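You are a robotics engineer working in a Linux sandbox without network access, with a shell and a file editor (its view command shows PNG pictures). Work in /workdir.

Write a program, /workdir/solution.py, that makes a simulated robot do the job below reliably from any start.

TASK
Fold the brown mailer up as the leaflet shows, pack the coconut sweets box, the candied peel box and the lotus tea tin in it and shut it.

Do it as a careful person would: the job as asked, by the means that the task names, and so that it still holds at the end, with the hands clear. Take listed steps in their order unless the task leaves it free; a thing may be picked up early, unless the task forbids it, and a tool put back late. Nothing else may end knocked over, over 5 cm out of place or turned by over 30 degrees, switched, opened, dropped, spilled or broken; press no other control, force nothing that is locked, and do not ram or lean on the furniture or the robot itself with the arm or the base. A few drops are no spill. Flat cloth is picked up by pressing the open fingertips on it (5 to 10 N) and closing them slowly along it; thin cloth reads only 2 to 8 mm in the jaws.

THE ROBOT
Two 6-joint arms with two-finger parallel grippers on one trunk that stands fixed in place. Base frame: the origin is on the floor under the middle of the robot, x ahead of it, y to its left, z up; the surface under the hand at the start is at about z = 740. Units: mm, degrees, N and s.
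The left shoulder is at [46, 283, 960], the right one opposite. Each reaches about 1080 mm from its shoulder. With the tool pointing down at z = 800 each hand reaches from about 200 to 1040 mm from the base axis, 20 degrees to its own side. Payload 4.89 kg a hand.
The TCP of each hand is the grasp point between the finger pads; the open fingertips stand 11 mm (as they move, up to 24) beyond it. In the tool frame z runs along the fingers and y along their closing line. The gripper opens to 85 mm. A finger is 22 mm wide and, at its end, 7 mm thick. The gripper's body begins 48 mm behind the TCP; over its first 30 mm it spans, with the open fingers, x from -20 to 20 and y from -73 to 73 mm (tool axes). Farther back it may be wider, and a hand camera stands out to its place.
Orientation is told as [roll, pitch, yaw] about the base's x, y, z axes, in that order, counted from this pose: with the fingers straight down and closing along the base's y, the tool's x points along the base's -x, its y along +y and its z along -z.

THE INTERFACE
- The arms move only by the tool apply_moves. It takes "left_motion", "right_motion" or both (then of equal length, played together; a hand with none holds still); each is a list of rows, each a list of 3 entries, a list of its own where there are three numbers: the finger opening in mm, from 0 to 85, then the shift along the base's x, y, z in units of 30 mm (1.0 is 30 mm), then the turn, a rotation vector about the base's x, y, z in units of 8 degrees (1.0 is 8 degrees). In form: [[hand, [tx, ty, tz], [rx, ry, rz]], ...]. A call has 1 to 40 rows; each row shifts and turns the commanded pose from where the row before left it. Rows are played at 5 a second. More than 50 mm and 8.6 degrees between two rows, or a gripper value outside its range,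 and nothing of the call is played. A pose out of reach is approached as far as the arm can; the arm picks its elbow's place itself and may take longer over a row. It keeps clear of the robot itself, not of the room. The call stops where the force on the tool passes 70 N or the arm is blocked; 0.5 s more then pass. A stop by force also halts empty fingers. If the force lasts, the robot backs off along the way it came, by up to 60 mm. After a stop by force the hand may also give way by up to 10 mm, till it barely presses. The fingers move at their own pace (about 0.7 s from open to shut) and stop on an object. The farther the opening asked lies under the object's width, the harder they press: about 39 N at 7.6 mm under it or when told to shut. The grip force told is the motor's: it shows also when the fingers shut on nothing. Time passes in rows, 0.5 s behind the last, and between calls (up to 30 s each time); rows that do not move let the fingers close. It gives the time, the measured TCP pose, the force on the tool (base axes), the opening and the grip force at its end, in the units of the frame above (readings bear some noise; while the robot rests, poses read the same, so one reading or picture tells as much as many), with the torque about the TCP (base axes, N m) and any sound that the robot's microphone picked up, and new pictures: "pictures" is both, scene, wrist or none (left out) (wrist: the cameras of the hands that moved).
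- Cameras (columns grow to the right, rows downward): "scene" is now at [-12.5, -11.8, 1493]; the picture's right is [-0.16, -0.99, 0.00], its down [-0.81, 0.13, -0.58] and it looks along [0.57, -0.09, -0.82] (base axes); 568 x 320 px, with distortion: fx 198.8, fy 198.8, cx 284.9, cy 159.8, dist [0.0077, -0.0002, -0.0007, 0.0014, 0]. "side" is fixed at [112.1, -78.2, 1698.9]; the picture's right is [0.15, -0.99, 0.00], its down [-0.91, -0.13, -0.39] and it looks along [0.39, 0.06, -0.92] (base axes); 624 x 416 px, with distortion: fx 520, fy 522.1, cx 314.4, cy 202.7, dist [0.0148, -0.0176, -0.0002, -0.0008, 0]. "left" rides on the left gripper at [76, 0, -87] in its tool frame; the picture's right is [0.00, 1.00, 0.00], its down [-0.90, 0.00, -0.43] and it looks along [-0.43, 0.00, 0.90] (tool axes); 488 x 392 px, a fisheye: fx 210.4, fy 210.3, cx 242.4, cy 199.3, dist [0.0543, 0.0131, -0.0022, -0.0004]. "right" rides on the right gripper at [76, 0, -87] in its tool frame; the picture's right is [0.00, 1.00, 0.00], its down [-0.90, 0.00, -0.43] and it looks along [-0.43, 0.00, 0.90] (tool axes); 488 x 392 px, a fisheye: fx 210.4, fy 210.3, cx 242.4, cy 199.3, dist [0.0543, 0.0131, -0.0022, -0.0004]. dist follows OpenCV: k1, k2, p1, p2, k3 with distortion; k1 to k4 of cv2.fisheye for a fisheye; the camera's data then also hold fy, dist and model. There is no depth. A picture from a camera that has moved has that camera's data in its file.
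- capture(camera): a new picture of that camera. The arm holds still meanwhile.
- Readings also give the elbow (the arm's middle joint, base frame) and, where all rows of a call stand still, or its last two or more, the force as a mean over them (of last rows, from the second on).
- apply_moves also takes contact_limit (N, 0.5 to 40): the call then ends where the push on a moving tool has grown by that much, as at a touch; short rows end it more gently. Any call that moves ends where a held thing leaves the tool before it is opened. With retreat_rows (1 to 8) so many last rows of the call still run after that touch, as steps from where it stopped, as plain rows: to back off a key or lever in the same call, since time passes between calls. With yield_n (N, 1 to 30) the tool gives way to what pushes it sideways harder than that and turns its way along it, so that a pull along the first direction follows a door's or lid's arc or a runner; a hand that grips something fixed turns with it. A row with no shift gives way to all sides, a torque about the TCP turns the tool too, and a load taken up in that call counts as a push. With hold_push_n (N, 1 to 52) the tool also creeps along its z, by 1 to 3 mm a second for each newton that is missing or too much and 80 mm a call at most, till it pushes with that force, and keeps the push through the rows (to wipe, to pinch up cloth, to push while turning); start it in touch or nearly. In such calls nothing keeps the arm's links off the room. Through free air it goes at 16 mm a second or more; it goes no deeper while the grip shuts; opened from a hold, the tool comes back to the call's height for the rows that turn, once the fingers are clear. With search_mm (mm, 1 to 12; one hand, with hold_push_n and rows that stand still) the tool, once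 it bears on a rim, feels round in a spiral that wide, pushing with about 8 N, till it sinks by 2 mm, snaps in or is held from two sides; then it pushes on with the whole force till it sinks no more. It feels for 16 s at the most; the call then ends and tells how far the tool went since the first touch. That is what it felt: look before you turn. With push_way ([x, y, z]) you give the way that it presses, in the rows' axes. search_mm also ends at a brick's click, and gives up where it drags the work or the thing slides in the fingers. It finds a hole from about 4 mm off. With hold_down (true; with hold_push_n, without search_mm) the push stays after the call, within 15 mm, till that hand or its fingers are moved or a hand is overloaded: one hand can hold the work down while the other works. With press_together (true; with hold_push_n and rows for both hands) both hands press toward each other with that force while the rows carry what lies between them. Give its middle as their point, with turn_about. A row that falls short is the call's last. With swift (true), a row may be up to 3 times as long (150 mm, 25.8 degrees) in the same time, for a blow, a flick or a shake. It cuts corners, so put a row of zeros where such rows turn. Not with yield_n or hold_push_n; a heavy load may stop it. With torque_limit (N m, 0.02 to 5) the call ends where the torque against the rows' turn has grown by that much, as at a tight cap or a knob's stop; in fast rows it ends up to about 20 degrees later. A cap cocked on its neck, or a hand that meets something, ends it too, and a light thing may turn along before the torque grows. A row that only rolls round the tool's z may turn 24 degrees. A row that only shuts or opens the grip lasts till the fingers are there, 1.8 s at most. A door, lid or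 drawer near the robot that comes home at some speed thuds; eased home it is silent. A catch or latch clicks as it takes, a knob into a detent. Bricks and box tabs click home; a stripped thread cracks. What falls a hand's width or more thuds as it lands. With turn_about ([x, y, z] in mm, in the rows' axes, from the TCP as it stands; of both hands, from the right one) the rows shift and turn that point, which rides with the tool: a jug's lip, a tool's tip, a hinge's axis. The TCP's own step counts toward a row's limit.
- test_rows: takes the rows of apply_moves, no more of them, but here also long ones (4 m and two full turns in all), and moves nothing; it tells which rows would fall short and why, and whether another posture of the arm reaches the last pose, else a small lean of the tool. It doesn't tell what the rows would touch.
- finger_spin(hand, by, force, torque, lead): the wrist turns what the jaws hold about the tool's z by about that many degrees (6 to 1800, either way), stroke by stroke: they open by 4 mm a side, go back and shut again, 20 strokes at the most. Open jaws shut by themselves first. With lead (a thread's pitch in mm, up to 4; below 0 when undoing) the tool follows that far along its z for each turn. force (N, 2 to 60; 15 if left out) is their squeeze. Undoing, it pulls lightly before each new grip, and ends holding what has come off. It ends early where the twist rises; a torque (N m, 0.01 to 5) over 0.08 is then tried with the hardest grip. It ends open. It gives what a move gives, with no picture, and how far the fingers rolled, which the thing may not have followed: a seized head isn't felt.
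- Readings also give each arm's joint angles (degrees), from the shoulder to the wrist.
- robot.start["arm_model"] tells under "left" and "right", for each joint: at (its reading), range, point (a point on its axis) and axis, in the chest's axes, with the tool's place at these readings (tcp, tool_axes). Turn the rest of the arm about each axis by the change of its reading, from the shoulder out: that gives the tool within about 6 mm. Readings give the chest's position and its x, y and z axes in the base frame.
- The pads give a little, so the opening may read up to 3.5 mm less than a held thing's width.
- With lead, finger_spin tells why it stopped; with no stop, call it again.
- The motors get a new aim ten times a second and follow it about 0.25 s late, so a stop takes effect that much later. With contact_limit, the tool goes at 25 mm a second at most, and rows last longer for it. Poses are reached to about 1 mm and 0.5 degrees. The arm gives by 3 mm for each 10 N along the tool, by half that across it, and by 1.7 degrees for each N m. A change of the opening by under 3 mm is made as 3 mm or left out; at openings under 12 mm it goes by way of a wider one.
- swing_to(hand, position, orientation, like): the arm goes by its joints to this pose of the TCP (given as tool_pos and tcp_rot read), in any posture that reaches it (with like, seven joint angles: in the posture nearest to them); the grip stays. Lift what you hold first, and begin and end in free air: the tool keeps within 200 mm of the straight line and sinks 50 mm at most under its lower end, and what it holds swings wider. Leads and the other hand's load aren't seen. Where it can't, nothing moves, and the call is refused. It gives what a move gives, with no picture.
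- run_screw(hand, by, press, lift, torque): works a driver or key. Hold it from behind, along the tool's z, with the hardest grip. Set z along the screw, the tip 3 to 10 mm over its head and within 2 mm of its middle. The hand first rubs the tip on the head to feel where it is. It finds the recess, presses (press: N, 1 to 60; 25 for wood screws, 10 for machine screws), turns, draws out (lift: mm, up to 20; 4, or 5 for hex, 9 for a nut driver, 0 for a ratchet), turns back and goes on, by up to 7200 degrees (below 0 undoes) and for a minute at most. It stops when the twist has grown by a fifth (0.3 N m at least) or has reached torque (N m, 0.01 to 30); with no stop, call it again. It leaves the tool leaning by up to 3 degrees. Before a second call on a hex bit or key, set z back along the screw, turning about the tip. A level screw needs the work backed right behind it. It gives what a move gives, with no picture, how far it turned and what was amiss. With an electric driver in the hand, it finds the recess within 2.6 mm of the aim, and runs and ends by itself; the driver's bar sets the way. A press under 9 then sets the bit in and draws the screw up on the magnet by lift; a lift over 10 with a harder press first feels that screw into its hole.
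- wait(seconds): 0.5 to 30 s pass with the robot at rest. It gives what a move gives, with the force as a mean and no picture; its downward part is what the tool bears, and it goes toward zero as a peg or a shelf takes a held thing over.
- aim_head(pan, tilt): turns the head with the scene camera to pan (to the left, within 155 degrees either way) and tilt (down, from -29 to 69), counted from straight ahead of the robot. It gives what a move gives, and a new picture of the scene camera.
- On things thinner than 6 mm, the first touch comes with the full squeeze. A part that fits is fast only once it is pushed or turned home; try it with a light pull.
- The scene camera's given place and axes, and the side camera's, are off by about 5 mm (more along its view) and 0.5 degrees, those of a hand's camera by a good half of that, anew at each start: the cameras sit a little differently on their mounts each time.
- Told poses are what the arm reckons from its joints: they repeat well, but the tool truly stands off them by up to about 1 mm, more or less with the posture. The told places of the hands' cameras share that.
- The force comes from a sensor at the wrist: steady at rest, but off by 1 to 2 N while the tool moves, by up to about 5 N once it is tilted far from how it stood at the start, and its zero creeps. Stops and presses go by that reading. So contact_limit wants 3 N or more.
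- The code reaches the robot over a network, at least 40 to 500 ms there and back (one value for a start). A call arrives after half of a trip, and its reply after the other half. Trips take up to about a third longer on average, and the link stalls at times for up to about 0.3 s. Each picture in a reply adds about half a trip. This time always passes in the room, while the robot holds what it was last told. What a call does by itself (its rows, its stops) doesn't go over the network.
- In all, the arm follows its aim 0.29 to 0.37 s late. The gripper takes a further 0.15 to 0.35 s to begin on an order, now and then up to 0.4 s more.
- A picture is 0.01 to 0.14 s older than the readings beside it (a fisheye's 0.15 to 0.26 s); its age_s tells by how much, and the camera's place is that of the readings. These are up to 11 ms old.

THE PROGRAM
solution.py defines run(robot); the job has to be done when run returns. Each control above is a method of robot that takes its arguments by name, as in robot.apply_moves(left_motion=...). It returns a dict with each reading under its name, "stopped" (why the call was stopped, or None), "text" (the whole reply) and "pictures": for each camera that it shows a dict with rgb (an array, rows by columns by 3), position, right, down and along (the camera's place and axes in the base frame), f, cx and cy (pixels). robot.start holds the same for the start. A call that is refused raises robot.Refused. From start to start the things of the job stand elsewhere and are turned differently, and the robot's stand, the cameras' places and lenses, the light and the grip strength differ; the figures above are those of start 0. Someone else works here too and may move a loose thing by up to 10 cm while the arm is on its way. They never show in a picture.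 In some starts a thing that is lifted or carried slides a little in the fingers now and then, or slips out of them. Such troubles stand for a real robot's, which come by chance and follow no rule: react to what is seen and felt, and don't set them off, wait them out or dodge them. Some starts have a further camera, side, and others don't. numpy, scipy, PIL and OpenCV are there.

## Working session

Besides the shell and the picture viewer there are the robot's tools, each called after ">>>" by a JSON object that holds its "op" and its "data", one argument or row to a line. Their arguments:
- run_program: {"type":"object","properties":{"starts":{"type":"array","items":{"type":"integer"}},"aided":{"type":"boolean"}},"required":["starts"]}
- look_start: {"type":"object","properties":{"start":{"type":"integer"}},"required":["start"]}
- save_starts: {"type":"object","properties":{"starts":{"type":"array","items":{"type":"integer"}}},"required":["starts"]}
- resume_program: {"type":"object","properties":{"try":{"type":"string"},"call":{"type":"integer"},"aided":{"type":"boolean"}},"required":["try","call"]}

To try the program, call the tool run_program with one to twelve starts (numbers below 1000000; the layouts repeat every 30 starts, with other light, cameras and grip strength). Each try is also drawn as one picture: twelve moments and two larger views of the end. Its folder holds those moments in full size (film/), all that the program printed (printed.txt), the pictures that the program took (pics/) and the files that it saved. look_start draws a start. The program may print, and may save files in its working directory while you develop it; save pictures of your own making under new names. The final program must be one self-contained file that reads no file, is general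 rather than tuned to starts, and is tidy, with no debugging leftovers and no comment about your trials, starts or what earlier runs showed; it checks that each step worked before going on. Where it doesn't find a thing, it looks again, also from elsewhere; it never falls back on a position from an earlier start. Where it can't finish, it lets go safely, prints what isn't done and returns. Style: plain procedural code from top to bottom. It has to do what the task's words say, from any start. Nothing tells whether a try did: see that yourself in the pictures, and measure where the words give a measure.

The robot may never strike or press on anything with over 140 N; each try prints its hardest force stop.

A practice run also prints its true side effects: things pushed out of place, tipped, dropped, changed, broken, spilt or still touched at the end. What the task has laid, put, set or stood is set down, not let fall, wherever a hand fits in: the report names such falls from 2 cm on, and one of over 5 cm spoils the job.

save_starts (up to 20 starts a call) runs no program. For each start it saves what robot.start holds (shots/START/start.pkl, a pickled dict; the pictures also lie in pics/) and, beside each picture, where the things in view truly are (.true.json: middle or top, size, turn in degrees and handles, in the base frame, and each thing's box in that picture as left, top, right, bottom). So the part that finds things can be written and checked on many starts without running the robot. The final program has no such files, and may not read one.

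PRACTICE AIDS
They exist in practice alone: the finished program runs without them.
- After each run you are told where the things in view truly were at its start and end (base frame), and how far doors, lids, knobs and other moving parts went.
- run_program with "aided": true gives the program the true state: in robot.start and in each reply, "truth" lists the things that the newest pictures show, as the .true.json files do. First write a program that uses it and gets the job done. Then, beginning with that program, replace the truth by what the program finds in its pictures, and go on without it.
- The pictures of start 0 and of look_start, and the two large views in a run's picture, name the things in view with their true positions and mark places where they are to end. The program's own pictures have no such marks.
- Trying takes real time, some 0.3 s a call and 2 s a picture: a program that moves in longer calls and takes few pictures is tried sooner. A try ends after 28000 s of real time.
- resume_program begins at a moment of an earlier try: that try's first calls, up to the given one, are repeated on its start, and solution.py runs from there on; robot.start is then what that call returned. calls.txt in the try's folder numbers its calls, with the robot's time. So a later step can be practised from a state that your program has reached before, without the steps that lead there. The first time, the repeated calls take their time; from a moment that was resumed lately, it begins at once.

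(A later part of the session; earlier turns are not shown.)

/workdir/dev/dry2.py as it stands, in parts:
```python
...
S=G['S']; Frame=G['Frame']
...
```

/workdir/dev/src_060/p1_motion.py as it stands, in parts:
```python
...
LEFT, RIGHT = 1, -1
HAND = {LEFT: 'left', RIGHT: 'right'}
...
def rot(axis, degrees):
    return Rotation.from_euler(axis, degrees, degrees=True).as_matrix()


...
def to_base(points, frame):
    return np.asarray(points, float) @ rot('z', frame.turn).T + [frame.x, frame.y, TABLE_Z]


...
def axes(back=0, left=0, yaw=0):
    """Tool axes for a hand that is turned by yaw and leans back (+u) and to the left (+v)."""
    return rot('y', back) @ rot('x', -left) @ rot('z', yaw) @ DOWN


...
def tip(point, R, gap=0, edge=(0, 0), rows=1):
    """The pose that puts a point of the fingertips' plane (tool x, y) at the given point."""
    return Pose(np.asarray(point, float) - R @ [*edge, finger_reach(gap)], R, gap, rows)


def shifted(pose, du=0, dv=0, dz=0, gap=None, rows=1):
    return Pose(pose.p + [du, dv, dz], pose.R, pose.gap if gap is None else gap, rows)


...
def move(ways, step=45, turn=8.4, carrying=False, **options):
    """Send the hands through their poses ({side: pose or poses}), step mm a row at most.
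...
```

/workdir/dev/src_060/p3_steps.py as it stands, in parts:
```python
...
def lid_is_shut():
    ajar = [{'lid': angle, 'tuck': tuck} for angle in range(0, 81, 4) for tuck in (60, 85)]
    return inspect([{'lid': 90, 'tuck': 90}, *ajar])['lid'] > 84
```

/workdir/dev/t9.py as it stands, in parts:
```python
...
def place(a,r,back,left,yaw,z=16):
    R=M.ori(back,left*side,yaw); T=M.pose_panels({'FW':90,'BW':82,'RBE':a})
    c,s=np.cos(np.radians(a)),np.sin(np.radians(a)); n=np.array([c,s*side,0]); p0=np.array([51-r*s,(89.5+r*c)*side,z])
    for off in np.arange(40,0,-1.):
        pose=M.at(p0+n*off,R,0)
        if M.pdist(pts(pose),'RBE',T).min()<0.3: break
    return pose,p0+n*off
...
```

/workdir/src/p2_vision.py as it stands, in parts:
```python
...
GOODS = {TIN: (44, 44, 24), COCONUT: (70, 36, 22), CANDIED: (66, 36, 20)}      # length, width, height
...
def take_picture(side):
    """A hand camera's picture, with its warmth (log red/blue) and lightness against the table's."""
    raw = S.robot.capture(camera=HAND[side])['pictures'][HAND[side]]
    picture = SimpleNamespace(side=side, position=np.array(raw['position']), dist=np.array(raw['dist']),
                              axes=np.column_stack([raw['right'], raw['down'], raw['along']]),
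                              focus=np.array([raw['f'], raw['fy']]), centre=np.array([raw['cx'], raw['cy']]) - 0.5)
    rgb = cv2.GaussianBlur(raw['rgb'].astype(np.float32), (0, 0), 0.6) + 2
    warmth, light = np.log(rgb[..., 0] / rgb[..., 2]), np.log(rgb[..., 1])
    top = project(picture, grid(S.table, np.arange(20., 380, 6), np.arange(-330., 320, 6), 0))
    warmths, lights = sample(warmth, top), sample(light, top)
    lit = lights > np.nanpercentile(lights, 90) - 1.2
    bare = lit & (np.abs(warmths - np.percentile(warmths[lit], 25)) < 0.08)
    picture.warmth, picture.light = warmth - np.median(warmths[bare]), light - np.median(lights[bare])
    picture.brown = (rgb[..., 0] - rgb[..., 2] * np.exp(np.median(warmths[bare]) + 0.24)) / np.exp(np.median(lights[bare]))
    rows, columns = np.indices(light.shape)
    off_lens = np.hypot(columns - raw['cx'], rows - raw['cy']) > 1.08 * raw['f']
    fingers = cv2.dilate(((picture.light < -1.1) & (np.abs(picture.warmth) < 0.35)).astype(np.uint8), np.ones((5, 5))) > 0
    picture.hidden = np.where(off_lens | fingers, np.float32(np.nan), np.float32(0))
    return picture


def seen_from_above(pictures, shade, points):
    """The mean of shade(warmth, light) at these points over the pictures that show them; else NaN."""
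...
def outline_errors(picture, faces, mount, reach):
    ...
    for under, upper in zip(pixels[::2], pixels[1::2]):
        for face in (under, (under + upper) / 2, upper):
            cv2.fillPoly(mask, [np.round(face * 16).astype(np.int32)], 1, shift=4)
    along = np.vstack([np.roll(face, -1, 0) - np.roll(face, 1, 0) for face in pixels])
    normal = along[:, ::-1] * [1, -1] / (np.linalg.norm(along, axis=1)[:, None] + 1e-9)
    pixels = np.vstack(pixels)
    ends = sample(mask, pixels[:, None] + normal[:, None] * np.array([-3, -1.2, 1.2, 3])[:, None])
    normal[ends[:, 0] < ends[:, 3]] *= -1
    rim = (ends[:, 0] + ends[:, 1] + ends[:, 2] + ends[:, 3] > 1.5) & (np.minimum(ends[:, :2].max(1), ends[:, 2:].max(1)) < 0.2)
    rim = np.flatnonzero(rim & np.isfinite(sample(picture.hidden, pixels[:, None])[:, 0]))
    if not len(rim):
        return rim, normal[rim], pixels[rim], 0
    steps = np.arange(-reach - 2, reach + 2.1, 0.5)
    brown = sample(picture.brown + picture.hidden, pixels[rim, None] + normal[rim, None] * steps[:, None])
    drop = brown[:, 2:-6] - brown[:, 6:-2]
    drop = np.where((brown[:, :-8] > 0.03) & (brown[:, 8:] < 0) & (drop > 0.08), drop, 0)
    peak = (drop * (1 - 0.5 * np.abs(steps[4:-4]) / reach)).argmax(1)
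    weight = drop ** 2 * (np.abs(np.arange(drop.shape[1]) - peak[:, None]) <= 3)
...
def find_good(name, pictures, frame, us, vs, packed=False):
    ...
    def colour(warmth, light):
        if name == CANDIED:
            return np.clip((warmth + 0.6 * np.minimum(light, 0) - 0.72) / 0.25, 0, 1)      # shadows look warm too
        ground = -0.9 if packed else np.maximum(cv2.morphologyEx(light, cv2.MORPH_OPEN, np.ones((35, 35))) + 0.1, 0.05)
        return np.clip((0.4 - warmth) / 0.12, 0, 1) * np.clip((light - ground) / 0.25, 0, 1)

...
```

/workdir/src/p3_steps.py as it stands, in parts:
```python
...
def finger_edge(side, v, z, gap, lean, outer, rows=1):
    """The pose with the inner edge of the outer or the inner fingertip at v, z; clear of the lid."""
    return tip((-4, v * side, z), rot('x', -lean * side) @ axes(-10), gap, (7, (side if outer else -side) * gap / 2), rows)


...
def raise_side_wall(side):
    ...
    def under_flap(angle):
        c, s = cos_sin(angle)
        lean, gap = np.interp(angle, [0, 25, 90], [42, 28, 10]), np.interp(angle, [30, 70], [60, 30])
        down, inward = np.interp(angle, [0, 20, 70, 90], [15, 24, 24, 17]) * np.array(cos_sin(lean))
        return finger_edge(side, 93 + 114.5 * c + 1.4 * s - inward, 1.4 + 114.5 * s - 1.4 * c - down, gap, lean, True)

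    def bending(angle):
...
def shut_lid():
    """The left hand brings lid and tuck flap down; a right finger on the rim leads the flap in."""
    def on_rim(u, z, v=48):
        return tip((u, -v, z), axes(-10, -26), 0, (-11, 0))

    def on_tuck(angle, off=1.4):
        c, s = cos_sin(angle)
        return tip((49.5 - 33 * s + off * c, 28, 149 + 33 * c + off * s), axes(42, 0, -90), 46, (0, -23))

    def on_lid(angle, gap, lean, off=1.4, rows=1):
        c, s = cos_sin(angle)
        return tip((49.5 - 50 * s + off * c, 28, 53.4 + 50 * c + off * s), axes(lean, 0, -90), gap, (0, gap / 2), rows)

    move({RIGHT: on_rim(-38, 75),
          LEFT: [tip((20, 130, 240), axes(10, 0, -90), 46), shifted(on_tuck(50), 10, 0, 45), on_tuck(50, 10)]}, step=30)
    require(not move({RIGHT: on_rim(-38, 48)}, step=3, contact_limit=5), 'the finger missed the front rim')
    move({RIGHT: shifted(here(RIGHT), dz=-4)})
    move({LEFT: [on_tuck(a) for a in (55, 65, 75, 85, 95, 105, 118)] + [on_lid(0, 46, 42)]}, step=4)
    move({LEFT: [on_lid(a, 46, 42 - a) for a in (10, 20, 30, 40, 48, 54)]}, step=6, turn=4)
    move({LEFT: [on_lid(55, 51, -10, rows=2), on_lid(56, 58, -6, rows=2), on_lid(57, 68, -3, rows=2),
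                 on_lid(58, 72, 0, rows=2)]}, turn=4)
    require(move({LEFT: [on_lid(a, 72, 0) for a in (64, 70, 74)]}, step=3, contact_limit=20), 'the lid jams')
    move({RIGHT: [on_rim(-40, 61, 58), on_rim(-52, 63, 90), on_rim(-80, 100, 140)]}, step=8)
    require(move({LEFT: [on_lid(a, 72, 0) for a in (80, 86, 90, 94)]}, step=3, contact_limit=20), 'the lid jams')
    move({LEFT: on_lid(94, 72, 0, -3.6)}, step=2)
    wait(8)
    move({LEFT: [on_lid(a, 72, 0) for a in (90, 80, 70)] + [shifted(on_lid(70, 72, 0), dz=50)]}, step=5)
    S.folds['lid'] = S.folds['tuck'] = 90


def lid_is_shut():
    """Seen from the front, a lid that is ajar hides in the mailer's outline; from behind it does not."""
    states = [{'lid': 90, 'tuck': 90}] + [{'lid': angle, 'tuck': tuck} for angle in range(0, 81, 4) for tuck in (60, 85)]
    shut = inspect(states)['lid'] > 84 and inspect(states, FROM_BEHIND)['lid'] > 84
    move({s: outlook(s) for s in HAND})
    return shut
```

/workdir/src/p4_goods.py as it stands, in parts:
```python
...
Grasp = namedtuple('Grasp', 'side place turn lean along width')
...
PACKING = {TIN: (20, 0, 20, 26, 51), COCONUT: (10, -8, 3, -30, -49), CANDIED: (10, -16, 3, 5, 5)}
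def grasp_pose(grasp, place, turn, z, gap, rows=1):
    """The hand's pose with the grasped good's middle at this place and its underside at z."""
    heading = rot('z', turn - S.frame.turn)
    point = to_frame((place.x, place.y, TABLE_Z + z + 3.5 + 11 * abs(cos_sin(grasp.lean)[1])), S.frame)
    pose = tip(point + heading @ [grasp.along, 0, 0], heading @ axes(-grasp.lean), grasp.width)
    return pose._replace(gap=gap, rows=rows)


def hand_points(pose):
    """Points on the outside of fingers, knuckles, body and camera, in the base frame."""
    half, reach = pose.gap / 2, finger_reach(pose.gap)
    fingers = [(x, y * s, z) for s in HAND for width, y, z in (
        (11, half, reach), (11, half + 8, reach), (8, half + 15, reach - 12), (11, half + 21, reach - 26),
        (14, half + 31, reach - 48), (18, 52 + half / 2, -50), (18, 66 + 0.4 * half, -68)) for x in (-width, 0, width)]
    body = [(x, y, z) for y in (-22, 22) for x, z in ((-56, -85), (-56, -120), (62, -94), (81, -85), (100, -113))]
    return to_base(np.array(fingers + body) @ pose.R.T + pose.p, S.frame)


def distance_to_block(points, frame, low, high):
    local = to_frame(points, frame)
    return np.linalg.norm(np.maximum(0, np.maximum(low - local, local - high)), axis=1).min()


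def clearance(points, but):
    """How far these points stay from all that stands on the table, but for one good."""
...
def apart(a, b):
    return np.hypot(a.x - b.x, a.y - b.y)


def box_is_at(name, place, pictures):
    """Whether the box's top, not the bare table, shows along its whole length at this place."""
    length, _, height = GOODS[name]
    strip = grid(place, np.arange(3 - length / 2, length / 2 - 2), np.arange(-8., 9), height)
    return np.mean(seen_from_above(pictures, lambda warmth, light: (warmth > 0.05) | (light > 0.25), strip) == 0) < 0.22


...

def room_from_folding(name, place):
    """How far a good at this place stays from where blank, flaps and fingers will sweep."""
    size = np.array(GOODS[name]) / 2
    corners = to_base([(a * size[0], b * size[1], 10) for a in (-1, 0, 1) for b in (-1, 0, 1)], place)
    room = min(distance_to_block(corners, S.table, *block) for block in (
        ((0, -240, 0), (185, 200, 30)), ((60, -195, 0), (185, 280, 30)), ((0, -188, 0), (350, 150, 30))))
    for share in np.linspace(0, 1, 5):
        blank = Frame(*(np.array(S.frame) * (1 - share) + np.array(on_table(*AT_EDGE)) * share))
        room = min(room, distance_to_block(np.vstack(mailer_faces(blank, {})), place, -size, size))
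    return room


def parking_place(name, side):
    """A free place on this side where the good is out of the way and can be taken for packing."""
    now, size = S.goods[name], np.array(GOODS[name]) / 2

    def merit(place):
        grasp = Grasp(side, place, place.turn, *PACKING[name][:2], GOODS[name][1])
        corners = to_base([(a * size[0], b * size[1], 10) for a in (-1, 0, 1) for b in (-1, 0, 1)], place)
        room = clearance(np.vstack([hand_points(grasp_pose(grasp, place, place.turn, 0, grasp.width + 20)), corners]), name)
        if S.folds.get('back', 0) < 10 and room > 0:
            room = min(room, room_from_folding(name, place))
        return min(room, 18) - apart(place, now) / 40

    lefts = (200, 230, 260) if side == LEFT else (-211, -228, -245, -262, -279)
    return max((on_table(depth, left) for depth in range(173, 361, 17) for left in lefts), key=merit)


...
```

```bash
cd /workdir && python3 - <<'EOF'
def edit(p, pairs):
    s=open(p).read()
    for a,b in pairs:
        assert s.count(a)==1,(p,a,s.count(a))
        s=s.replace(a,b)
    open(p,'w').write(s)
edit('src/p2_vision.py',[
('''    picture.warmth, picture.light = warmth - np.median(warmths[bare]), light - np.median(lights[bare])
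    picture.brown = (rgb[..., 0] - rgb[..., 2] * np.exp(np.median(warmths[bare]) + 0.24)) / np.exp(np.median(lights[bare]))
''','''    table_warmth, table_light = np.median(warmths[bare]), np.median(lights[bare])
    picture.warmth, picture.light = warmth - table_warmth, light - table_light
    picture.brown = (rgb[..., 0] - rgb[..., 2] * np.exp(table_warmth + 0.24)) / np.exp(table_light)
'''),
('''    fingers = cv2.dilate(((picture.light < -1.1) & (np.abs(picture.warmth) < 0.35)).astype(np.uint8), np.ones((5, 5))) > 0
''','''    black = (picture.light < -1.1) & (np.abs(picture.warmth) < 0.35)
    fingers = cv2.dilate(black.astype(np.uint8), np.ones((5, 5))) > 0
'''),
('''    rim = (ends[:, 0] + ends[:, 1] + ends[:, 2] + ends[:, 3] > 1.5) & (np.minimum(ends[:, :2].max(1), ends[:, 2:].max(1)) < 0.2)
''','''    rim = (ends.sum(1) > 1.5) & (np.minimum(ends[:, :2].max(1), ends[:, 2:].max(1)) < 0.2)
'''),
('''        ground = -0.9 if packed else np.maximum(cv2.morphologyEx(light, cv2.MORPH_OPEN, np.ones((35, 35))) + 0.1, 0.05)
''','''        around = cv2.morphologyEx(light, cv2.MORPH_OPEN, np.ones((35, 35)))
        ground = -0.9 if packed else np.maximum(around + 0.1, 0.05)
'''),
])
edit('src/p3_steps.py',[
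('''    return tip((-4, v * side, z), rot('x', -lean * side) @ axes(-10), gap, (7, (side if outer else -side) * gap / 2), rows)
''','''    edge = 7, (side if outer else -side) * gap / 2
    return tip((-4, v * side, z), rot('x', -lean * side) @ axes(-10), gap, edge, rows)
'''),
('''        return finger_edge(side, 93 + 114.5 * c + 1.4 * s - inward, 1.4 + 114.5 * s - 1.4 * c - down, gap, lean, True)
''','''        v, z = 93 + 114.5 * c + 1.4 * s, 1.4 + 114.5 * s - 1.4 * c
        return finger_edge(side, v - inward, z - down, gap, lean, True)
'''),
('''        return tip((49.5 - 50 * s + off * c, 28, 53.4 + 50 * c + off * s), axes(lean, 0, -90), gap, (0, gap / 2), rows)
''','''        point = 49.5 - 50 * s + off * c, 28, 53.4 + 50 * c + off * s
        return tip(point, axes(lean, 0, -90), gap, (0, gap / 2), rows)
'''),
('''    move({RIGHT: on_rim(-38, 75),
          LEFT: [tip((20, 130, 240), axes(10, 0, -90), 46), shifted(on_tuck(50), 10, 0, 45), on_tuck(50, 10)]}, step=30)
''','''    move({LEFT: [tip((20, 130, 240), axes(10, 0, -90), 46), shifted(on_tuck(50), 10, 0, 45), on_tuck(50, 10)],
          RIGHT: on_rim(-38, 75)}, step=30)
'''),
('''    states = [{'lid': 90, 'tuck': 90}] + [{'lid': angle, 'tuck': tuck} for angle in range(0, 81, 4) for tuck in (60, 85)]
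''','''    ajar = [{'lid': angle, 'tuck': tuck} for angle in range(0, 81, 4) for tuck in (60, 85)]
    states = [{'lid': 90, 'tuck': 90}, *ajar]
'''),
])
edit('src/p4_goods.py',[
('''    fingers = [(x, y * s, z) for s in HAND for width, y, z in (
        (11, half, reach), (11, half + 8, reach), (8, half + 15, reach - 12), (11, half + 21, reach - 26),
        (14, half + 31, reach - 48), (18, 52 + half / 2, -50), (18, 66 + 0.4 * half, -68)) for x in (-width, 0, width)]
''','''    profile = ((11, half, reach), (11, half + 8, reach), (8, half + 15, reach - 12), (11, half + 21, reach - 26),
               (14, half + 31, reach - 48), (18, 52 + half / 2, -50), (18, 66 + 0.4 * half, -68))
    fingers = [(x, y * s, z) for s in HAND for width, y, z in profile for x in (-width, 0, width)]
'''),
('''    return np.mean(seen_from_above(pictures, lambda warmth, light: (warmth > 0.05) | (light > 0.25), strip) == 0) < 0.22
''','''    covered = seen_from_above(pictures, lambda warmth, light: (warmth > 0.05) | (light > 0.25), strip)
    return np.mean(covered == 0) < 0.22
'''),
('''def room_from_folding(name, place):
    """How far a good at this place stays from where blank, flaps and fingers will sweep."""
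    size = np.array(GOODS[name]) / 2
    corners = to_base([(a * size[0], b * size[1], 10) for a in (-1, 0, 1) for b in (-1, 0, 1)], place)
    room = min(distance_to_block(corners, S.table, *block) for block in (
''','''def good_points(name, place):
    length, width, _ = GOODS[name]
    return to_base([(a * length / 2, b * width / 2, 10) for a in (-1, 0, 1) for b in (-1, 0, 1)], place)


def room_from_folding(name, place):
    """How far a good at this place stays from where blank, flaps and fingers will sweep."""
    size = np.array(GOODS[name]) / 2
    room = min(distance_to_block(good_points(name, place), S.table, *block) for block in (
'''),
('''    now, size = S.goods[name], np.array(GOODS[name]) / 2

    def merit(place):
        grasp = Grasp(side, place, place.turn, *PACKING[name][:2], GOODS[name][1])
        corners = to_base([(a * size[0], b * size[1], 10) for a in (-1, 0, 1) for b in (-1, 0, 1)], place)
        room = clearance(np.vstack([hand_points(grasp_pose(grasp, place, place.turn, 0, grasp.width + 20)), corners]), name)
''','''    def merit(place):
        grasp = Grasp(side, place, place.turn, *PACKING[name][:2], GOODS[name][1])
        hand = hand_points(grasp_pose(grasp, place, place.turn, 0, grasp.width + 20))
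        room = clearance(np.vstack([hand, good_points(name, place)]), name)
'''),
("apart(place, now) / 40","apart(place, S.goods[name]) / 40"),
])
EOF
awk 'length>116 {print FILENAME":"FNR": "$0}' src/*.py; python3 dev/dry2.py 300 0 2>&1 | tail -3 | cut -c1-200; python3 dev/mk.py
```

```text
shut_lid:385 [17] hands=11@1 
t 578.0000000000005 calls 237 {'lotu': [130.0, -273.0], 'coco': [241.0, 260.0], 'cand': [208.0, -287.0]}
low sweep 0:19..159 25:-84..159 50:-164..138 75:-164..155 100:-189..237 125:-181..233 150:-142..133 175:-130..135 200:-89..139 225:-85..116 250:-129..-91 275:-179..-76 300:-181..-85 325:-171..-123
```

>>> {"op": "run_program", "data": {
  "starts": [67,68,69,70,71,72,73,74,75,76],
  "aided": true
}}

```text
start 67: the program ran to its end; ended at 716 s after 389 calls; force stops 0; side effects: none; picture: runs/063_start67/film.png
truly, at the start (base frame, mm): brown mailer middle [406.0, -116.0, 741.0], turned -76.0 degrees; coconut sweets box middle [465.0, 143.0, 751.0], turned -169.0 degrees; brown mailer inside top [409.0, -115.0, 743.0], turned -76.0 degrees; candied peel box middle [565.0, -261.0, 750.0], turned 59.0 degrees; lotus tea tin middle [645.0, -255.0, 752.0], turned 54.0 degrees; filter housing middle [496.0, -428.0, 807.0], turned -90.0 degrees; filter housing middle [391.0, -428.0, 807.0], turned -90.0 degrees; filter housing middle [601.0, -428.0, 807.0], turned -90.0 degrees; yellow end piece middle [481.0, -508.0, 747.0], turned -90.0 degrees; brown mailer right inner wall middle [448.0, -290.0, 741.0], turned to 0.0 degrees (shut 90.0, open 0.0); yellow end piece middle [391.0, -508.0, 747.0], turned -90.0 degrees; yellow end piece middle [571.0, -508.0, 747.0], turned -90.0 degrees; brown mailer right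 wall top middle [441.0, -262.0, 741.0], turned to -0.0 degrees (shut 90.0, open 0.0); brown mailer left lid wing middle [527.0, 18.0, 741.0], turned to 0.0 degrees (shut 90.0, open 0.0); brown mailer right outer wall middle [434.0, -233.0, 741.0], turned to -0.0 degrees (shut 90.0, open 0.0); leaflet middle [800.0, -33.0, 873.0], turned -89.0 degrees
truly, at the end (base frame, mm): brown mailer middle [510.0, -41.0, 741.0], turned -86.0 degrees; coconut sweets box middle [509.0, 11.0, 754.0], turned -178.0 degrees; brown mailer inside top [514.0, -41.0, 743.0], turned -86.0 degrees; candied peel box middle [515.0, -46.0, 753.0], turned 5.0 degrees; lotus tea tin middle [532.0, -94.0, 755.0], turned 57.0 degrees; brown mailer left wall top middle [504.0, 49.0, 794.0], turned to 92.0 degrees (shut 90.0, open 0.0); brown mailer right wall top middle [517.0, -131.0, 795.0], turned to 90.4 degrees (shut 90.0, open 0.0); brown mailer left lid wing middle [505.0, 40.0, 773.0], turned to 93.2 degrees (shut 90.0, open 0.0); brown mailer left outer wall middle [503.0, 52.0, 768.0], turned to 89.5 degrees (shut 90.0, open 0.0); brown mailer right lid wing middle [517.0, -121.0, 773.0], turned to 94.2 degrees (shut 90.0, open 0.0); brown mailer right outer wall middle [517.0, -134.0, 768.0], turned to 89.5 degrees (shut 90.0, open 0.0); brown mailer left inner wall middle [504.0, 45.0, 769.0], turned to 87.2 degrees (shut 90.0, open 0.0); brown mailer right inner wall middle [516.0, -127.0, 769.0], turned to 88.9 degrees (shut 90.0, open 0.0); brown mailer left back ear middle [531.0, 51.0, 766.0], turned to 89.4 degrees (shut 90.0, open 0.0); brown mailer left front ear middle [475.0, 47.0, 767.0], turned to 89.4 degrees (shut 90.0, open 0.0); brown mailer right back ear middle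 [544.0, -129.0, 766.0], turned to 89.4 degrees (shut 90.0, open 0.0)
truly, parts that move: brown mailer right inner wall turns from 90 (shut) to 0 (open) degrees: 0 at the start, 0 to 109.2 on the way, 88.9 at the end; brown mailer right wall top turns from 90 (shut) to 0 (open) degrees: -0 at the start, -0 to 98.5 on the way, 90.4 at the end; brown mailer left lid wing turns from 90 (shut) to 0 (open) degrees: 0 at the start, -0.8 to 158.6 on the way, 93.2 at the end; brown mailer right outer wall turns from 90 (shut) to 0 (open) degrees: -0 at the start, -2.1 to 90.2 on the way, 89.5 at the end; brown mailer right lid wing turns from 90 (shut) to 0 (open) degrees: 0 at the start, 0 to 160 on the way, 94.2 at the end; brown mailer tuck flap turns from 90 (shut) to 0 (open) degrees: -0 at the start, -0 to 117.6 on the way, 88.1 at the end; brown mailer lid turns from 90 (shut) to 0 (open) degrees: -0 at the start, -16.7 to 91.5 on the way, 91.4 at the end; brown mailer right back ear turns from 90 (shut) to 0 (open) degrees: 0 at the start, -25.3 to 139 on the way, 89.4 at the end

start 68: the program ran to its end; ended at 533 s after 307 calls; force stops 0; side effects: none; picture: runs/063_start68/film.png
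truly, at the start (base frame, mm): brown mailer middle [398.0, 55.0, 741.0], turned -86.0 degrees; coconut sweets box middle [497.0, 293.0, 751.0], turned -47.0 degrees; brown mailer inside top [402.0, 56.0, 743.0], turned -86.0 degrees; candied peel box middle [569.0, -187.0, 750.0], turned -164.0 degrees; lotus tea tin middle [480.0, -216.0, 752.0], turned -94.0 degrees; filter housing middle [601.0, -328.0, 807.0], turned -90.0 degrees; filter housing middle [496.0, -328.0, 807.0], turned -90.0 degrees; brown mailer left lid wing middle [540.0, 167.0, 741.0], turned to 0.0 degrees (shut 90.0, open 0.0); filter housing middle [391.0, -328.0, 807.0], turned -90.0 degrees; brown mailer left back ear middle [464.0, 172.0, 741.0], turned to 0.0 degrees (shut 90.0, open 0.0); leaflet middle [800.0, 83.0, 873.0], turned -91.0 degrees; brown mailer tuck flap middle [617.0, 72.0, 741.0], turned to -0.0 degrees (shut 90.0, open 0.0); brown mailer lid middle [547.0, 66.0, 741.0], turned to -0.0 degrees (shut 90.0, open 0.0); brown mailer left inner wall middle [385.0, 234.0, 741.0], turned to -0.0 degrees (shut 90.0, open 0.0); brown mailer left wall top middle [387.0, 205.0, 741.0], turned to -0.0 degrees (shut 90.0, open 0.0); brown mailer left outer wall middle [389.0, 175.0, 741.0], turned to -0.0 degrees (shut 90.0, open 0.0)
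truly, at the end (base frame, mm): brown mailer middle [516.0, -28.0, 741.0], turned -91.0 degrees; coconut sweets box middle [543.0, 281.0, 751.0], turned 1.0 degrees; brown mailer inside top [520.0, -28.0, 743.0], turned -91.0 degrees; candied peel box middle [569.0, -187.0, 750.0], turned -164.0 degrees; lotus tea tin middle [533.0, -79.0, 755.0], turned -47.0 degrees; brown mailer tuck flap middle [564.0, -29.0, 912.0], turned to 0.9 degrees (shut 90.0, open 0.0); brown mailer right lid wing middle [563.0, -130.0, 842.0], turned to 0.0 degrees (shut 90.0, open 0.0); brown mailer lid middle [565.0, -29.0, 842.0], turned to 0.6 degrees (shut 90.0, open 0.0); brown mailer right wall top middle [514.0, -118.0, 794.0], turned to 91.6 degrees (shut 90.0, open 0.0); brown mailer left lid wing middle [568.0, 72.0, 842.0], turned to -3.0 degrees (shut 90.0, open 0.0); brown mailer right inner wall middle [514.0, -115.0, 769.0], turned to 87.6 degrees (shut 90.0, open 0.0); brown mailer right outer wall middle [514.0, -122.0, 768.0], turned to 89.5 degrees (shut 90.0, open 0.0); brown mailer right front ear middle [486.0, -118.0, 766.0], turned to 89.4 degrees (shut 90.0, open 0.0); brown mailer right back ear middle [542.0, -119.0, 767.0], turned to 89.4 degrees (shut 90.0, open 0.0); brown mailer front wall middle [467.0, -27.0, 768.0], turned to 90.2 degrees (shut 90.0, open 0.0); brown mailer back wall middle [565.0, -29.0, 768.0], turned to 89.5 degrees (shut 90.0, open 0.0)
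truly, parts that move: brown mailer left lid wing turns from 90 (shut) to 0 (open) degrees: 0 at the start, -3.1 to 0 on the way, -3 at the end; brown mailer left back ear turns from 90 (shut) to 0 (open) degrees: 0 at the start, -23.2 to 139.8 on the way, 89.4 at the end; brown mailer tuck flap turns from 90 (shut) to 0 (open) degrees: -0 at the start, -0 to 1.6 on the way, 0.9 at the end; brown mailer lid turns from 90 (shut) to 0 (open) degrees: -0 at the start, -0 to 6.7 on the way, 0.6 at the end; brown mailer left inner wall turns from 90 (shut) to 0 (open) degrees: -0 at the start, -0 to 109.8 on the way, 88 at the end; brown mailer left wall top turns from 90 (shut) to 0 (open) degrees: -0 at the start, -0.6 to 91.9 on the way, 91.2 at the end; brown mailer left outer wall turns from 90 (shut) to 0 (open) degrees: -0 at the start, -0.1 to 90.4 on the way, 89.5 at the end; brown mailer right lid wing turns from 90 (shut) to 0 (open) degrees: 0 at the start, 0 to 0 on the way, 0 at the end

start 69: the program ran to its end; ended at 740 s after 385 calls; force stops 0; side effects: none; picture: runs/063_start69/film.png
truly, at the start (base frame, mm): brown mailer middle [417.0, 35.0, 741.0], turned -92.0 degrees; coconut sweets box middle [558.0, 243.0, 751.0], turned 128.0 degrees; brown mailer inside top [421.0, 35.0, 743.0], turned -92.0 degrees; candied peel box middle [613.0, -135.0, 750.0], turned -166.0 degrees; lotus tea tin middle [476.0, -255.0, 752.0], turned -165.0 degrees; filter housing middle [601.0, -378.0, 807.0], turned -90.0 degrees; filter housing middle [496.0, -378.0, 807.0], turned -90.0 degrees; brown mailer left lid wing middle [571.0, 130.0, 741.0], turned to 0.0 degrees (shut 90.0, open 0.0); bamboo tray middle [563.0, 466.0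, 750.0], turned -90.0 degrees; leaflet middle [797.0, 571.0, 873.0], turned -90.0 degrees; yellow end piece middle [571.0, -458.0, 747.0], turned -90.0 degrees; leaflet middle [798.0, 10.0, 873.0], turned -90.0 degrees; filter housing middle [391.0, -378.0, 807.0], turned -90.0 degrees; brown mailer right lid wing middle [563.0, -72.0, 741.0], turned to 0.0 degrees (shut 90.0, open 0.0); brown mailer left back ear middle [496.0, 143.0, 741.0], turned to 0.0 degrees (shut 90.0, open 0.0); yellow end piece middle [481.0, -458.0, 747.0], turned -90.0 degrees
truly, at the end (base frame, mm): brown mailer middle [513.0, 9.0, 741.0], turned -84.0 degrees; coconut sweets box middle [512.0, 61.0, 754.0], turned -177.0 degrees; brown mailer inside top [517.0, 9.0, 743.0], turned -84.0 degrees; candied peel box middle [516.0, 3.0, 753.0], turned -175.0 degrees; lotus tea tin middle [541.0, -42.0, 755.0], turned -104.0 degrees; brown mailer left wall top middle [504.0, 98.0, 795.0], turned to 84.7 degrees (shut 90.0, open 0.0); brown mailer right wall top middle [522.0, -81.0, 794.0], turned to 93.0 degrees (shut 90.0, open 0.0); brown mailer left lid wing middle [506.0, 89.0, 773.0], turned to 93.4 degrees (shut 90.0, open 0.0); brown mailer left outer wall middle [504.0, 102.0, 768.0], turned to 89.5 degrees (shut 90.0, open 0.0); brown mailer right lid wing middle [522.0, -72.0, 773.0], turned to 94.0 degrees (shut 90.0, open 0.0); brown mailer left inner wall middle [504.0, 95.0, 769.0], turned to 94.5 degrees (shut 90.0, open 0.0); brown mailer right outer wall middle [522.0, -84.0, 768.0], turned to 89.5 degrees (shut 90.0, open 0.0); brown mailer right inner wall middle [521.0, -77.0, 768.0], turned to 86.2 degrees (shut 90.0, open 0.0); brown mailer left back ear middle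 [531.0, 101.0, 766.0], turned to 89.4 degrees (shut 90.0, open 0.0); brown mailer left front ear middle [476.0, 95.0, 767.0], turned to 89.4 degrees (shut 90.0, open 0.0); brown mailer right back ear middle [549.0, -78.0, 766.0], turned to 89.4 degrees (shut 90.0, open 0.0)
truly, parts that move: brown mailer left lid wing turns from 90 (shut) to 0 (open) degrees: 0 at the start, -1.3 to 158.5 on the way, 93.4 at the end; brown mailer right lid wing turns from 90 (shut) to 0 (open) degrees: 0 at the start, 0 to 159.4 on the way, 94 at the end; brown mailer left back ear turns from 90 (shut) to 0 (open) degrees: 0 at the start, -20.4 to 139.7 on the way, 89.4 at the end; brown mailer tuck flap turns from 90 (shut) to 0 (open) degrees: -0 at the start, -0 to 118 on the way, 88.1 at the end; brown mailer lid turns from 90 (shut) to 0 (open) degrees: -0 at the start, -17.1 to 91.5 on the way, 91.4 at the end; brown mailer right back ear turns from 90 (shut) to 0 (open) degrees: 0 at the start, -20.4 to 141.5 on the way, 89.4 at the end; brown mailer back wall turns from 90 (shut) to 0 (open) degrees: -0 at the start, -0 to 145.3 on the way, 91.4 at the end; brown mailer left outer wall turns from 90 (shut) to 0 (open) degrees: -0 at the start, -1.9 to 90.4 on the way, 89.5 at the end

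start 70: the program ran to its end; ended at 804 s after 399 calls; force stops 0; side effects: none; picture: runs/063_start70/film.png
truly, at the start (base frame, mm): brown mailer middle [445.0, 19.0, 741.0], turned -78.0 degrees; coconut sweets box middle [577.0, 221.0, 751.0], turned -162.0 degrees; brown mailer inside top [449.0, 20.0, 743.0], turned -78.0 degrees; candied peel box middle [419.0, -240.0, 750.0], turned -35.0 degrees; lotus tea tin middle [515.0, -231.0, 752.0], turned -66.0 degrees; brown mailer left back ear middle [495.0, 143.0, 741.0], turned to 0.0 degrees (shut 90.0, open 0.0); brown mailer left lid wing middle [572.0, 148.0, 741.0], turned to 0.0 degrees (shut 90.0, open 0.0); brown mailer left wall top middle [415.0, 166.0, 741.0], turned to -0.0 degrees (shut 90.0, open 0.0); brown mailer left outer wall middle [421.0, 136.0, 741.0], turned to -0.0 degrees (shut 90.0, open 0.0); brown mailer left inner wall middle [409.0, 194.0, 741.0], turned to -0.0 degrees (shut 90.0, open 0.0); brown mailer lid middle [592.0, 49.0, 741.0], turned to -0.0 degrees (shut 90.0, open 0.0); brown mailer back wall middle [519.0, 34.0, 741.0], turned to -0.0 degrees (shut 90.0, open 0.0); brown mailer tuck flap middle [660.0, 63.0, 741.0], turned to -0.0 degrees (shut 90.0, open 0.0); filter housing middle [601.0, -428.0, 807.0], turned -90.0 degrees; brown mailer left front ear middle [350.0, 113.0, 741.0], turned to -0.0 degrees (shut 90.0, open 0.0); filter housing middle [496.0, -428.0, 807.0], turned -90.0 degrees
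truly, at the end (base frame, mm): brown mailer middle [513.0, -44.0, 741.0], turned -87.0 degrees; coconut sweets box middle [514.0, 8.0, 754.0], turned 172.0 degrees; brown mailer inside top [517.0, -44.0, 743.0], turned -87.0 degrees; candied peel box middle [517.0, -50.0, 753.0], turned 2.0 degrees; lotus tea tin middle [536.0, -97.0, 755.0], turned -72.0 degrees; brown mailer left wall top middle [508.0, 46.0, 794.0], turned to 94.1 degrees (shut 90.0, open 0.0); brown mailer right wall top middle [518.0, -135.0, 794.0], turned to 92.7 degrees (shut 90.0, open 0.0); brown mailer left lid wing middle [509.0, 36.0, 773.0], turned to 94.0 degrees (shut 90.0, open 0.0); brown mailer left outer wall middle [507.0, 49.0, 768.0], turned to 89.5 degrees (shut 90.0, open 0.0); brown mailer right lid wing middle [518.0, -125.0, 773.0], turned to 94.4 degrees (shut 90.0, open 0.0); brown mailer left inner wall middle [508.0, 42.0, 768.0], turned to 85.1 degrees (shut 90.0, open 0.0); brown mailer right outer wall middle [518.0, -138.0, 768.0], turned to 89.5 degrees (shut 90.0, open 0.0); brown mailer left back ear middle [535.0, 47.0, 766.0], turned to 89.4 degrees (shut 90.0, open 0.0); brown mailer right inner wall middle [518.0, -131.0, 768.0], turned to 86.5 degrees (shut 90.0, open 0.0); brown mailer left front ear middle [479.0, 44.0, 767.0], turned to 89.4 degrees (shut 90.0, open 0.0); brown mailer right back ear middle [545.0, -133.0, 766.0], turned to 89.4 degrees (shut 90.0, open 0.0)
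truly, parts that move: brown mailer left back ear turns from 90 (shut) to 0 (open) degrees: 0 at the start, -26.6 to 145.2 on the way, 89.4 at the end; brown mailer left lid wing turns from 90 (shut) to 0 (open) degrees: 0 at the start, 0 to 159.3 on the way, 94 at the end; brown mailer left wall top turns from 90 (shut) to 0 (open) degrees: -0 at the start, -0.6 to 98.7 on the way, 94.1 at the end; brown mailer left outer wall turns from 90 (shut) to 0 (open) degrees: -0 at the start, -2.7 to 90.5 on the way, 89.5 at the end; brown mailer left inner wall turns from 90 (shut) to 0 (open) degrees: -0 at the start, -0 to 99.6 on the way, 85.1 at the end; brown mailer lid turns from 90 (shut) to 0 (open) degrees: -0 at the start, -17.6 to 91.4 on the way, 91.4 at the end; brown mailer back wall turns from 90 (shut) to 0 (open) degrees: -0 at the start, -0 to 147.5 on the way, 91.4 at the end; brown mailer tuck flap turns from 90 (shut) to 0 (open) degrees: -0 at the start, -0.4 to 116.4 on the way, 88.1 at the end

start 71: the program ran to its end; ended at 797 s after 371 calls; force stops 0; side effects: none; picture: runs/063_start71/film.png
truly, at the start (base frame, mm): brown mailer middle [404.0, -74.0, 741.0], turned -71.0 degrees; coconut sweets box middle [533.0, 177.0, 751.0], turned 11.0 degrees; brown mailer inside top [407.0, -72.0, 743.0], turned -71.0 degrees; candied peel box middle [547.0, -324.0, 750.0], turned -30.0 degrees; lotus tea tin middle [606.0, -197.0, 752.0], turned -91.0 degrees; filter housing middle [601.0, -478.0, 807.0], turned -90.0 degrees; filter housing middle [496.0, -478.0, 807.0], turned -90.0 degrees; brown mailer left lid wing middle [514.0, 70.0, 741.0], turned to 0.0 degrees (shut 90.0, open 0.0); brown mailer tuck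 flap middle [612.0, -4.0, 741.0], turned to -0.0 degrees (shut 90.0, open 0.0); brown mailer left back ear middle [438.0, 55.0, 741.0], turned to 0.0 degrees (shut 90.0, open 0.0); brown mailer lid middle [545.0, -26.0, 741.0], turned to -0.0 degrees (shut 90.0, open 0.0); filter housing middle [391.0, -478.0, 807.0], turned -90.0 degrees; brown mailer back wall middle [475.0, -50.0, 741.0], turned to -0.0 degrees (shut 90.0, open 0.0); yellow end piece middle [571.0, -558.0, 747.0], turned -90.0 degrees; brown mailer left outer wall middle [365.0, 40.0, 741.0], turned to -0.0 degrees (shut 90.0, open 0.0); brown mailer left wall top middle [356.0, 68.0, 741.0], turned to -0.0 degrees (shut 90.0, open 0.0)
truly, at the end (base frame, mm): brown mailer middle [512.0, -92.0, 741.0], turned -87.0 degrees; coconut sweets box middle [512.0, -40.0, 754.0], turned -1.0 degrees; brown mailer inside top [516.0, -92.0, 743.0], turned -87.0 degrees; candied peel box middle [518.0, -97.0, 753.0], turned 3.0 degrees; lotus tea tin middle [535.0, -144.0, 755.0], turned -88.0 degrees; brown mailer left wall top middle [507.0, -2.0, 794.0], turned to 92.2 degrees (shut 90.0, open 0.0); brown mailer right wall top middle [517.0, -182.0, 794.0], turned to 93.0 degrees (shut 90.0, open 0.0); brown mailer left lid wing middle [509.0, -11.0, 773.0], turned to 93.8 degrees (shut 90.0, open 0.0); brown mailer left outer wall middle [507.0, 2.0, 768.0], turned to 89.5 degrees (shut 90.0, open 0.0); brown mailer right lid wing middle [518.0, -172.0, 773.0], turned to 95.2 degrees (shut 90.0, open 0.0); brown mailer right outer wall middle [518.0, -185.0, 768.0], turned to 89.5 degrees (shut 90.0, open 0.0); brown mailer left inner wall middle [508.0, -6.0, 769.0], turned to 87.0 degrees (shut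 90.0, open 0.0); brown mailer right inner wall middle [517.0, -178.0, 768.0], turned to 86.3 degrees (shut 90.0, open 0.0); brown mailer left back ear middle [535.0, 0.0, 766.0], turned to 89.4 degrees (shut 90.0, open 0.0); brown mailer left front ear middle [479.0, -3.0, 767.0], turned to 89.4 degrees (shut 90.0, open 0.0); brown mailer right back ear middle [545.0, -180.0, 766.0], turned to 89.4 degrees (shut 90.0, open 0.0)
truly, parts that move: brown mailer left lid wing turns from 90 (shut) to 0 (open) degrees: 0 at the start, -1.3 to 158.9 on the way, 93.8 at the end; brown mailer tuck flap turns from 90 (shut) to 0 (open) degrees: -0 at the start, -0 to 118.7 on the way, 88 at the end; brown mailer left back ear turns from 90 (shut) to 0 (open) degrees: 0 at the start, -24.5 to 144.3 on the way, 89.4 at the end; brown mailer lid turns from 90 (shut) to 0 (open) degrees: -0 at the start, -16.6 to 91.5 on the way, 91.5 at the end; brown mailer back wall turns from 90 (shut) to 0 (open) degrees: -0 at the start, -0 to 146.7 on the way, 91.3 at the end; brown mailer left outer wall turns from 90 (shut) to 0 (open) degrees: -0 at the start, -1.4 to 90.5 on the way, 89.5 at the end; brown mailer left wall top turns from 90 (shut) to 0 (open) degrees: -0 at the start, -0.5 to 98 on the way, 92.2 at the end; brown mailer right lid wing turns from 90 (shut) to 0 (open) degrees: 0 at the start, 0 to 161.1 on the way, 95.2 at the end

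start 72: the program ran to its end; ended at 701 s after 391 calls; force stops 0; side effects: none; picture: runs/063_start72/film.png
truly, at the start (base frame, mm): brown mailer middle [537.0, -88.0, 741.0], turned -66.0 degrees; coconut sweets box middle [672.0, 201.0, 751.0], turned 152.0 degrees; brown mailer inside top [541.0, -87.0, 743.0], turned -66.0 degrees; candied peel box middle [703.0, -306.0, 750.0], turned -10.0 degrees; lotus tea tin middle [535.0, -323.0, 752.0], turned -15.0 degrees; filter housing middle [491.0, -428.0, 807.0], turned -90.0 degrees; filter housing middle [596.0, -428.0, 807.0], turned -90.0 degrees; filter housing middle [701.0, -428.0, 807.0], turned -90.0 degrees; brown mailer right front ear middle [516.0, -220.0, 741.0], turned to -0.0 degrees (shut 90.0, open 0.0); brown mailer right inner wall middle [611.0, -251.0, 741.0], turned to 0.0 degrees (shut 90.0, open 0.0); brown mailer left lid wing middle [632.0, 66.0, 741.0], turned to 0.0 degrees (shut 90.0, open 0.0); brown mailer right wall top middle [599.0, -225.0, 741.0], turned to -0.0 degrees (shut 90.0, open 0.0); brown mailer left back ear middle [559.0, 44.0, 741.0], turned to 0.0 degrees (shut 90.0, open 0.0); yellow end piece middle [491.0, -508.0, 747.0], turned -90.0 degrees; yellow end piece middle [581.0, -508.0, 747.0], turned -90.0 degrees; brown mailer right outer wall middle [587.0, -197.0, 741.0], turned to -0.0 degrees (shut 90.0, open 0.0)
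truly, at the end (base frame, mm): brown mailer middle [527.0, -41.0, 741.0], turned -86.0 degrees; coconut sweets box middle [532.0, 11.0, 754.0], turned 178.0 degrees; brown mailer inside top [531.0, -40.0, 743.0], turned -86.0 degrees; candied peel box middle [532.0, -46.0, 753.0], turned 3.0 degrees; lotus tea tin middle [549.0, -93.0, 755.0], turned 32.0 degrees; brown mailer left wall top middle [522.0, 49.0, 795.0], turned to 89.0 degrees (shut 90.0, open 0.0); brown mailer right wall top middle [533.0, -131.0, 795.0], turned to 90.2 degrees (shut 90.0, open 0.0); brown mailer left lid wing middle [523.0, 40.0, 773.0], turned to 94.1 degrees (shut 90.0, open 0.0); brown mailer left outer wall middle [522.0, 53.0, 768.0], turned to 89.5 degrees (shut 90.0, open 0.0); brown mailer right lid wing middle [533.0, -121.0, 773.0], turned to 94.0 degrees (shut 90.0, open 0.0); brown mailer right outer wall middle [533.0, -134.0, 768.0], turned to 89.5 degrees (shut 90.0, open 0.0); brown mailer left inner wall middle [522.0, 46.0, 769.0], turned to 90.2 degrees (shut 90.0, open 0.0); brown mailer right inner wall middle [533.0, -127.0, 769.0], turned to 89.1 degrees (shut 90.0, open 0.0); brown mailer left back ear middle [549.0, 51.0, 766.0], turned to 89.4 degrees (shut 90.0, open 0.0); brown mailer left front ear middle [494.0, 48.0, 767.0], turned to 89.4 degrees (shut 90.0, open 0.0); brown mailer right back ear middle [560.0, -129.0, 766.0], turned to 89.4 degrees (shut 90.0, open 0.0)
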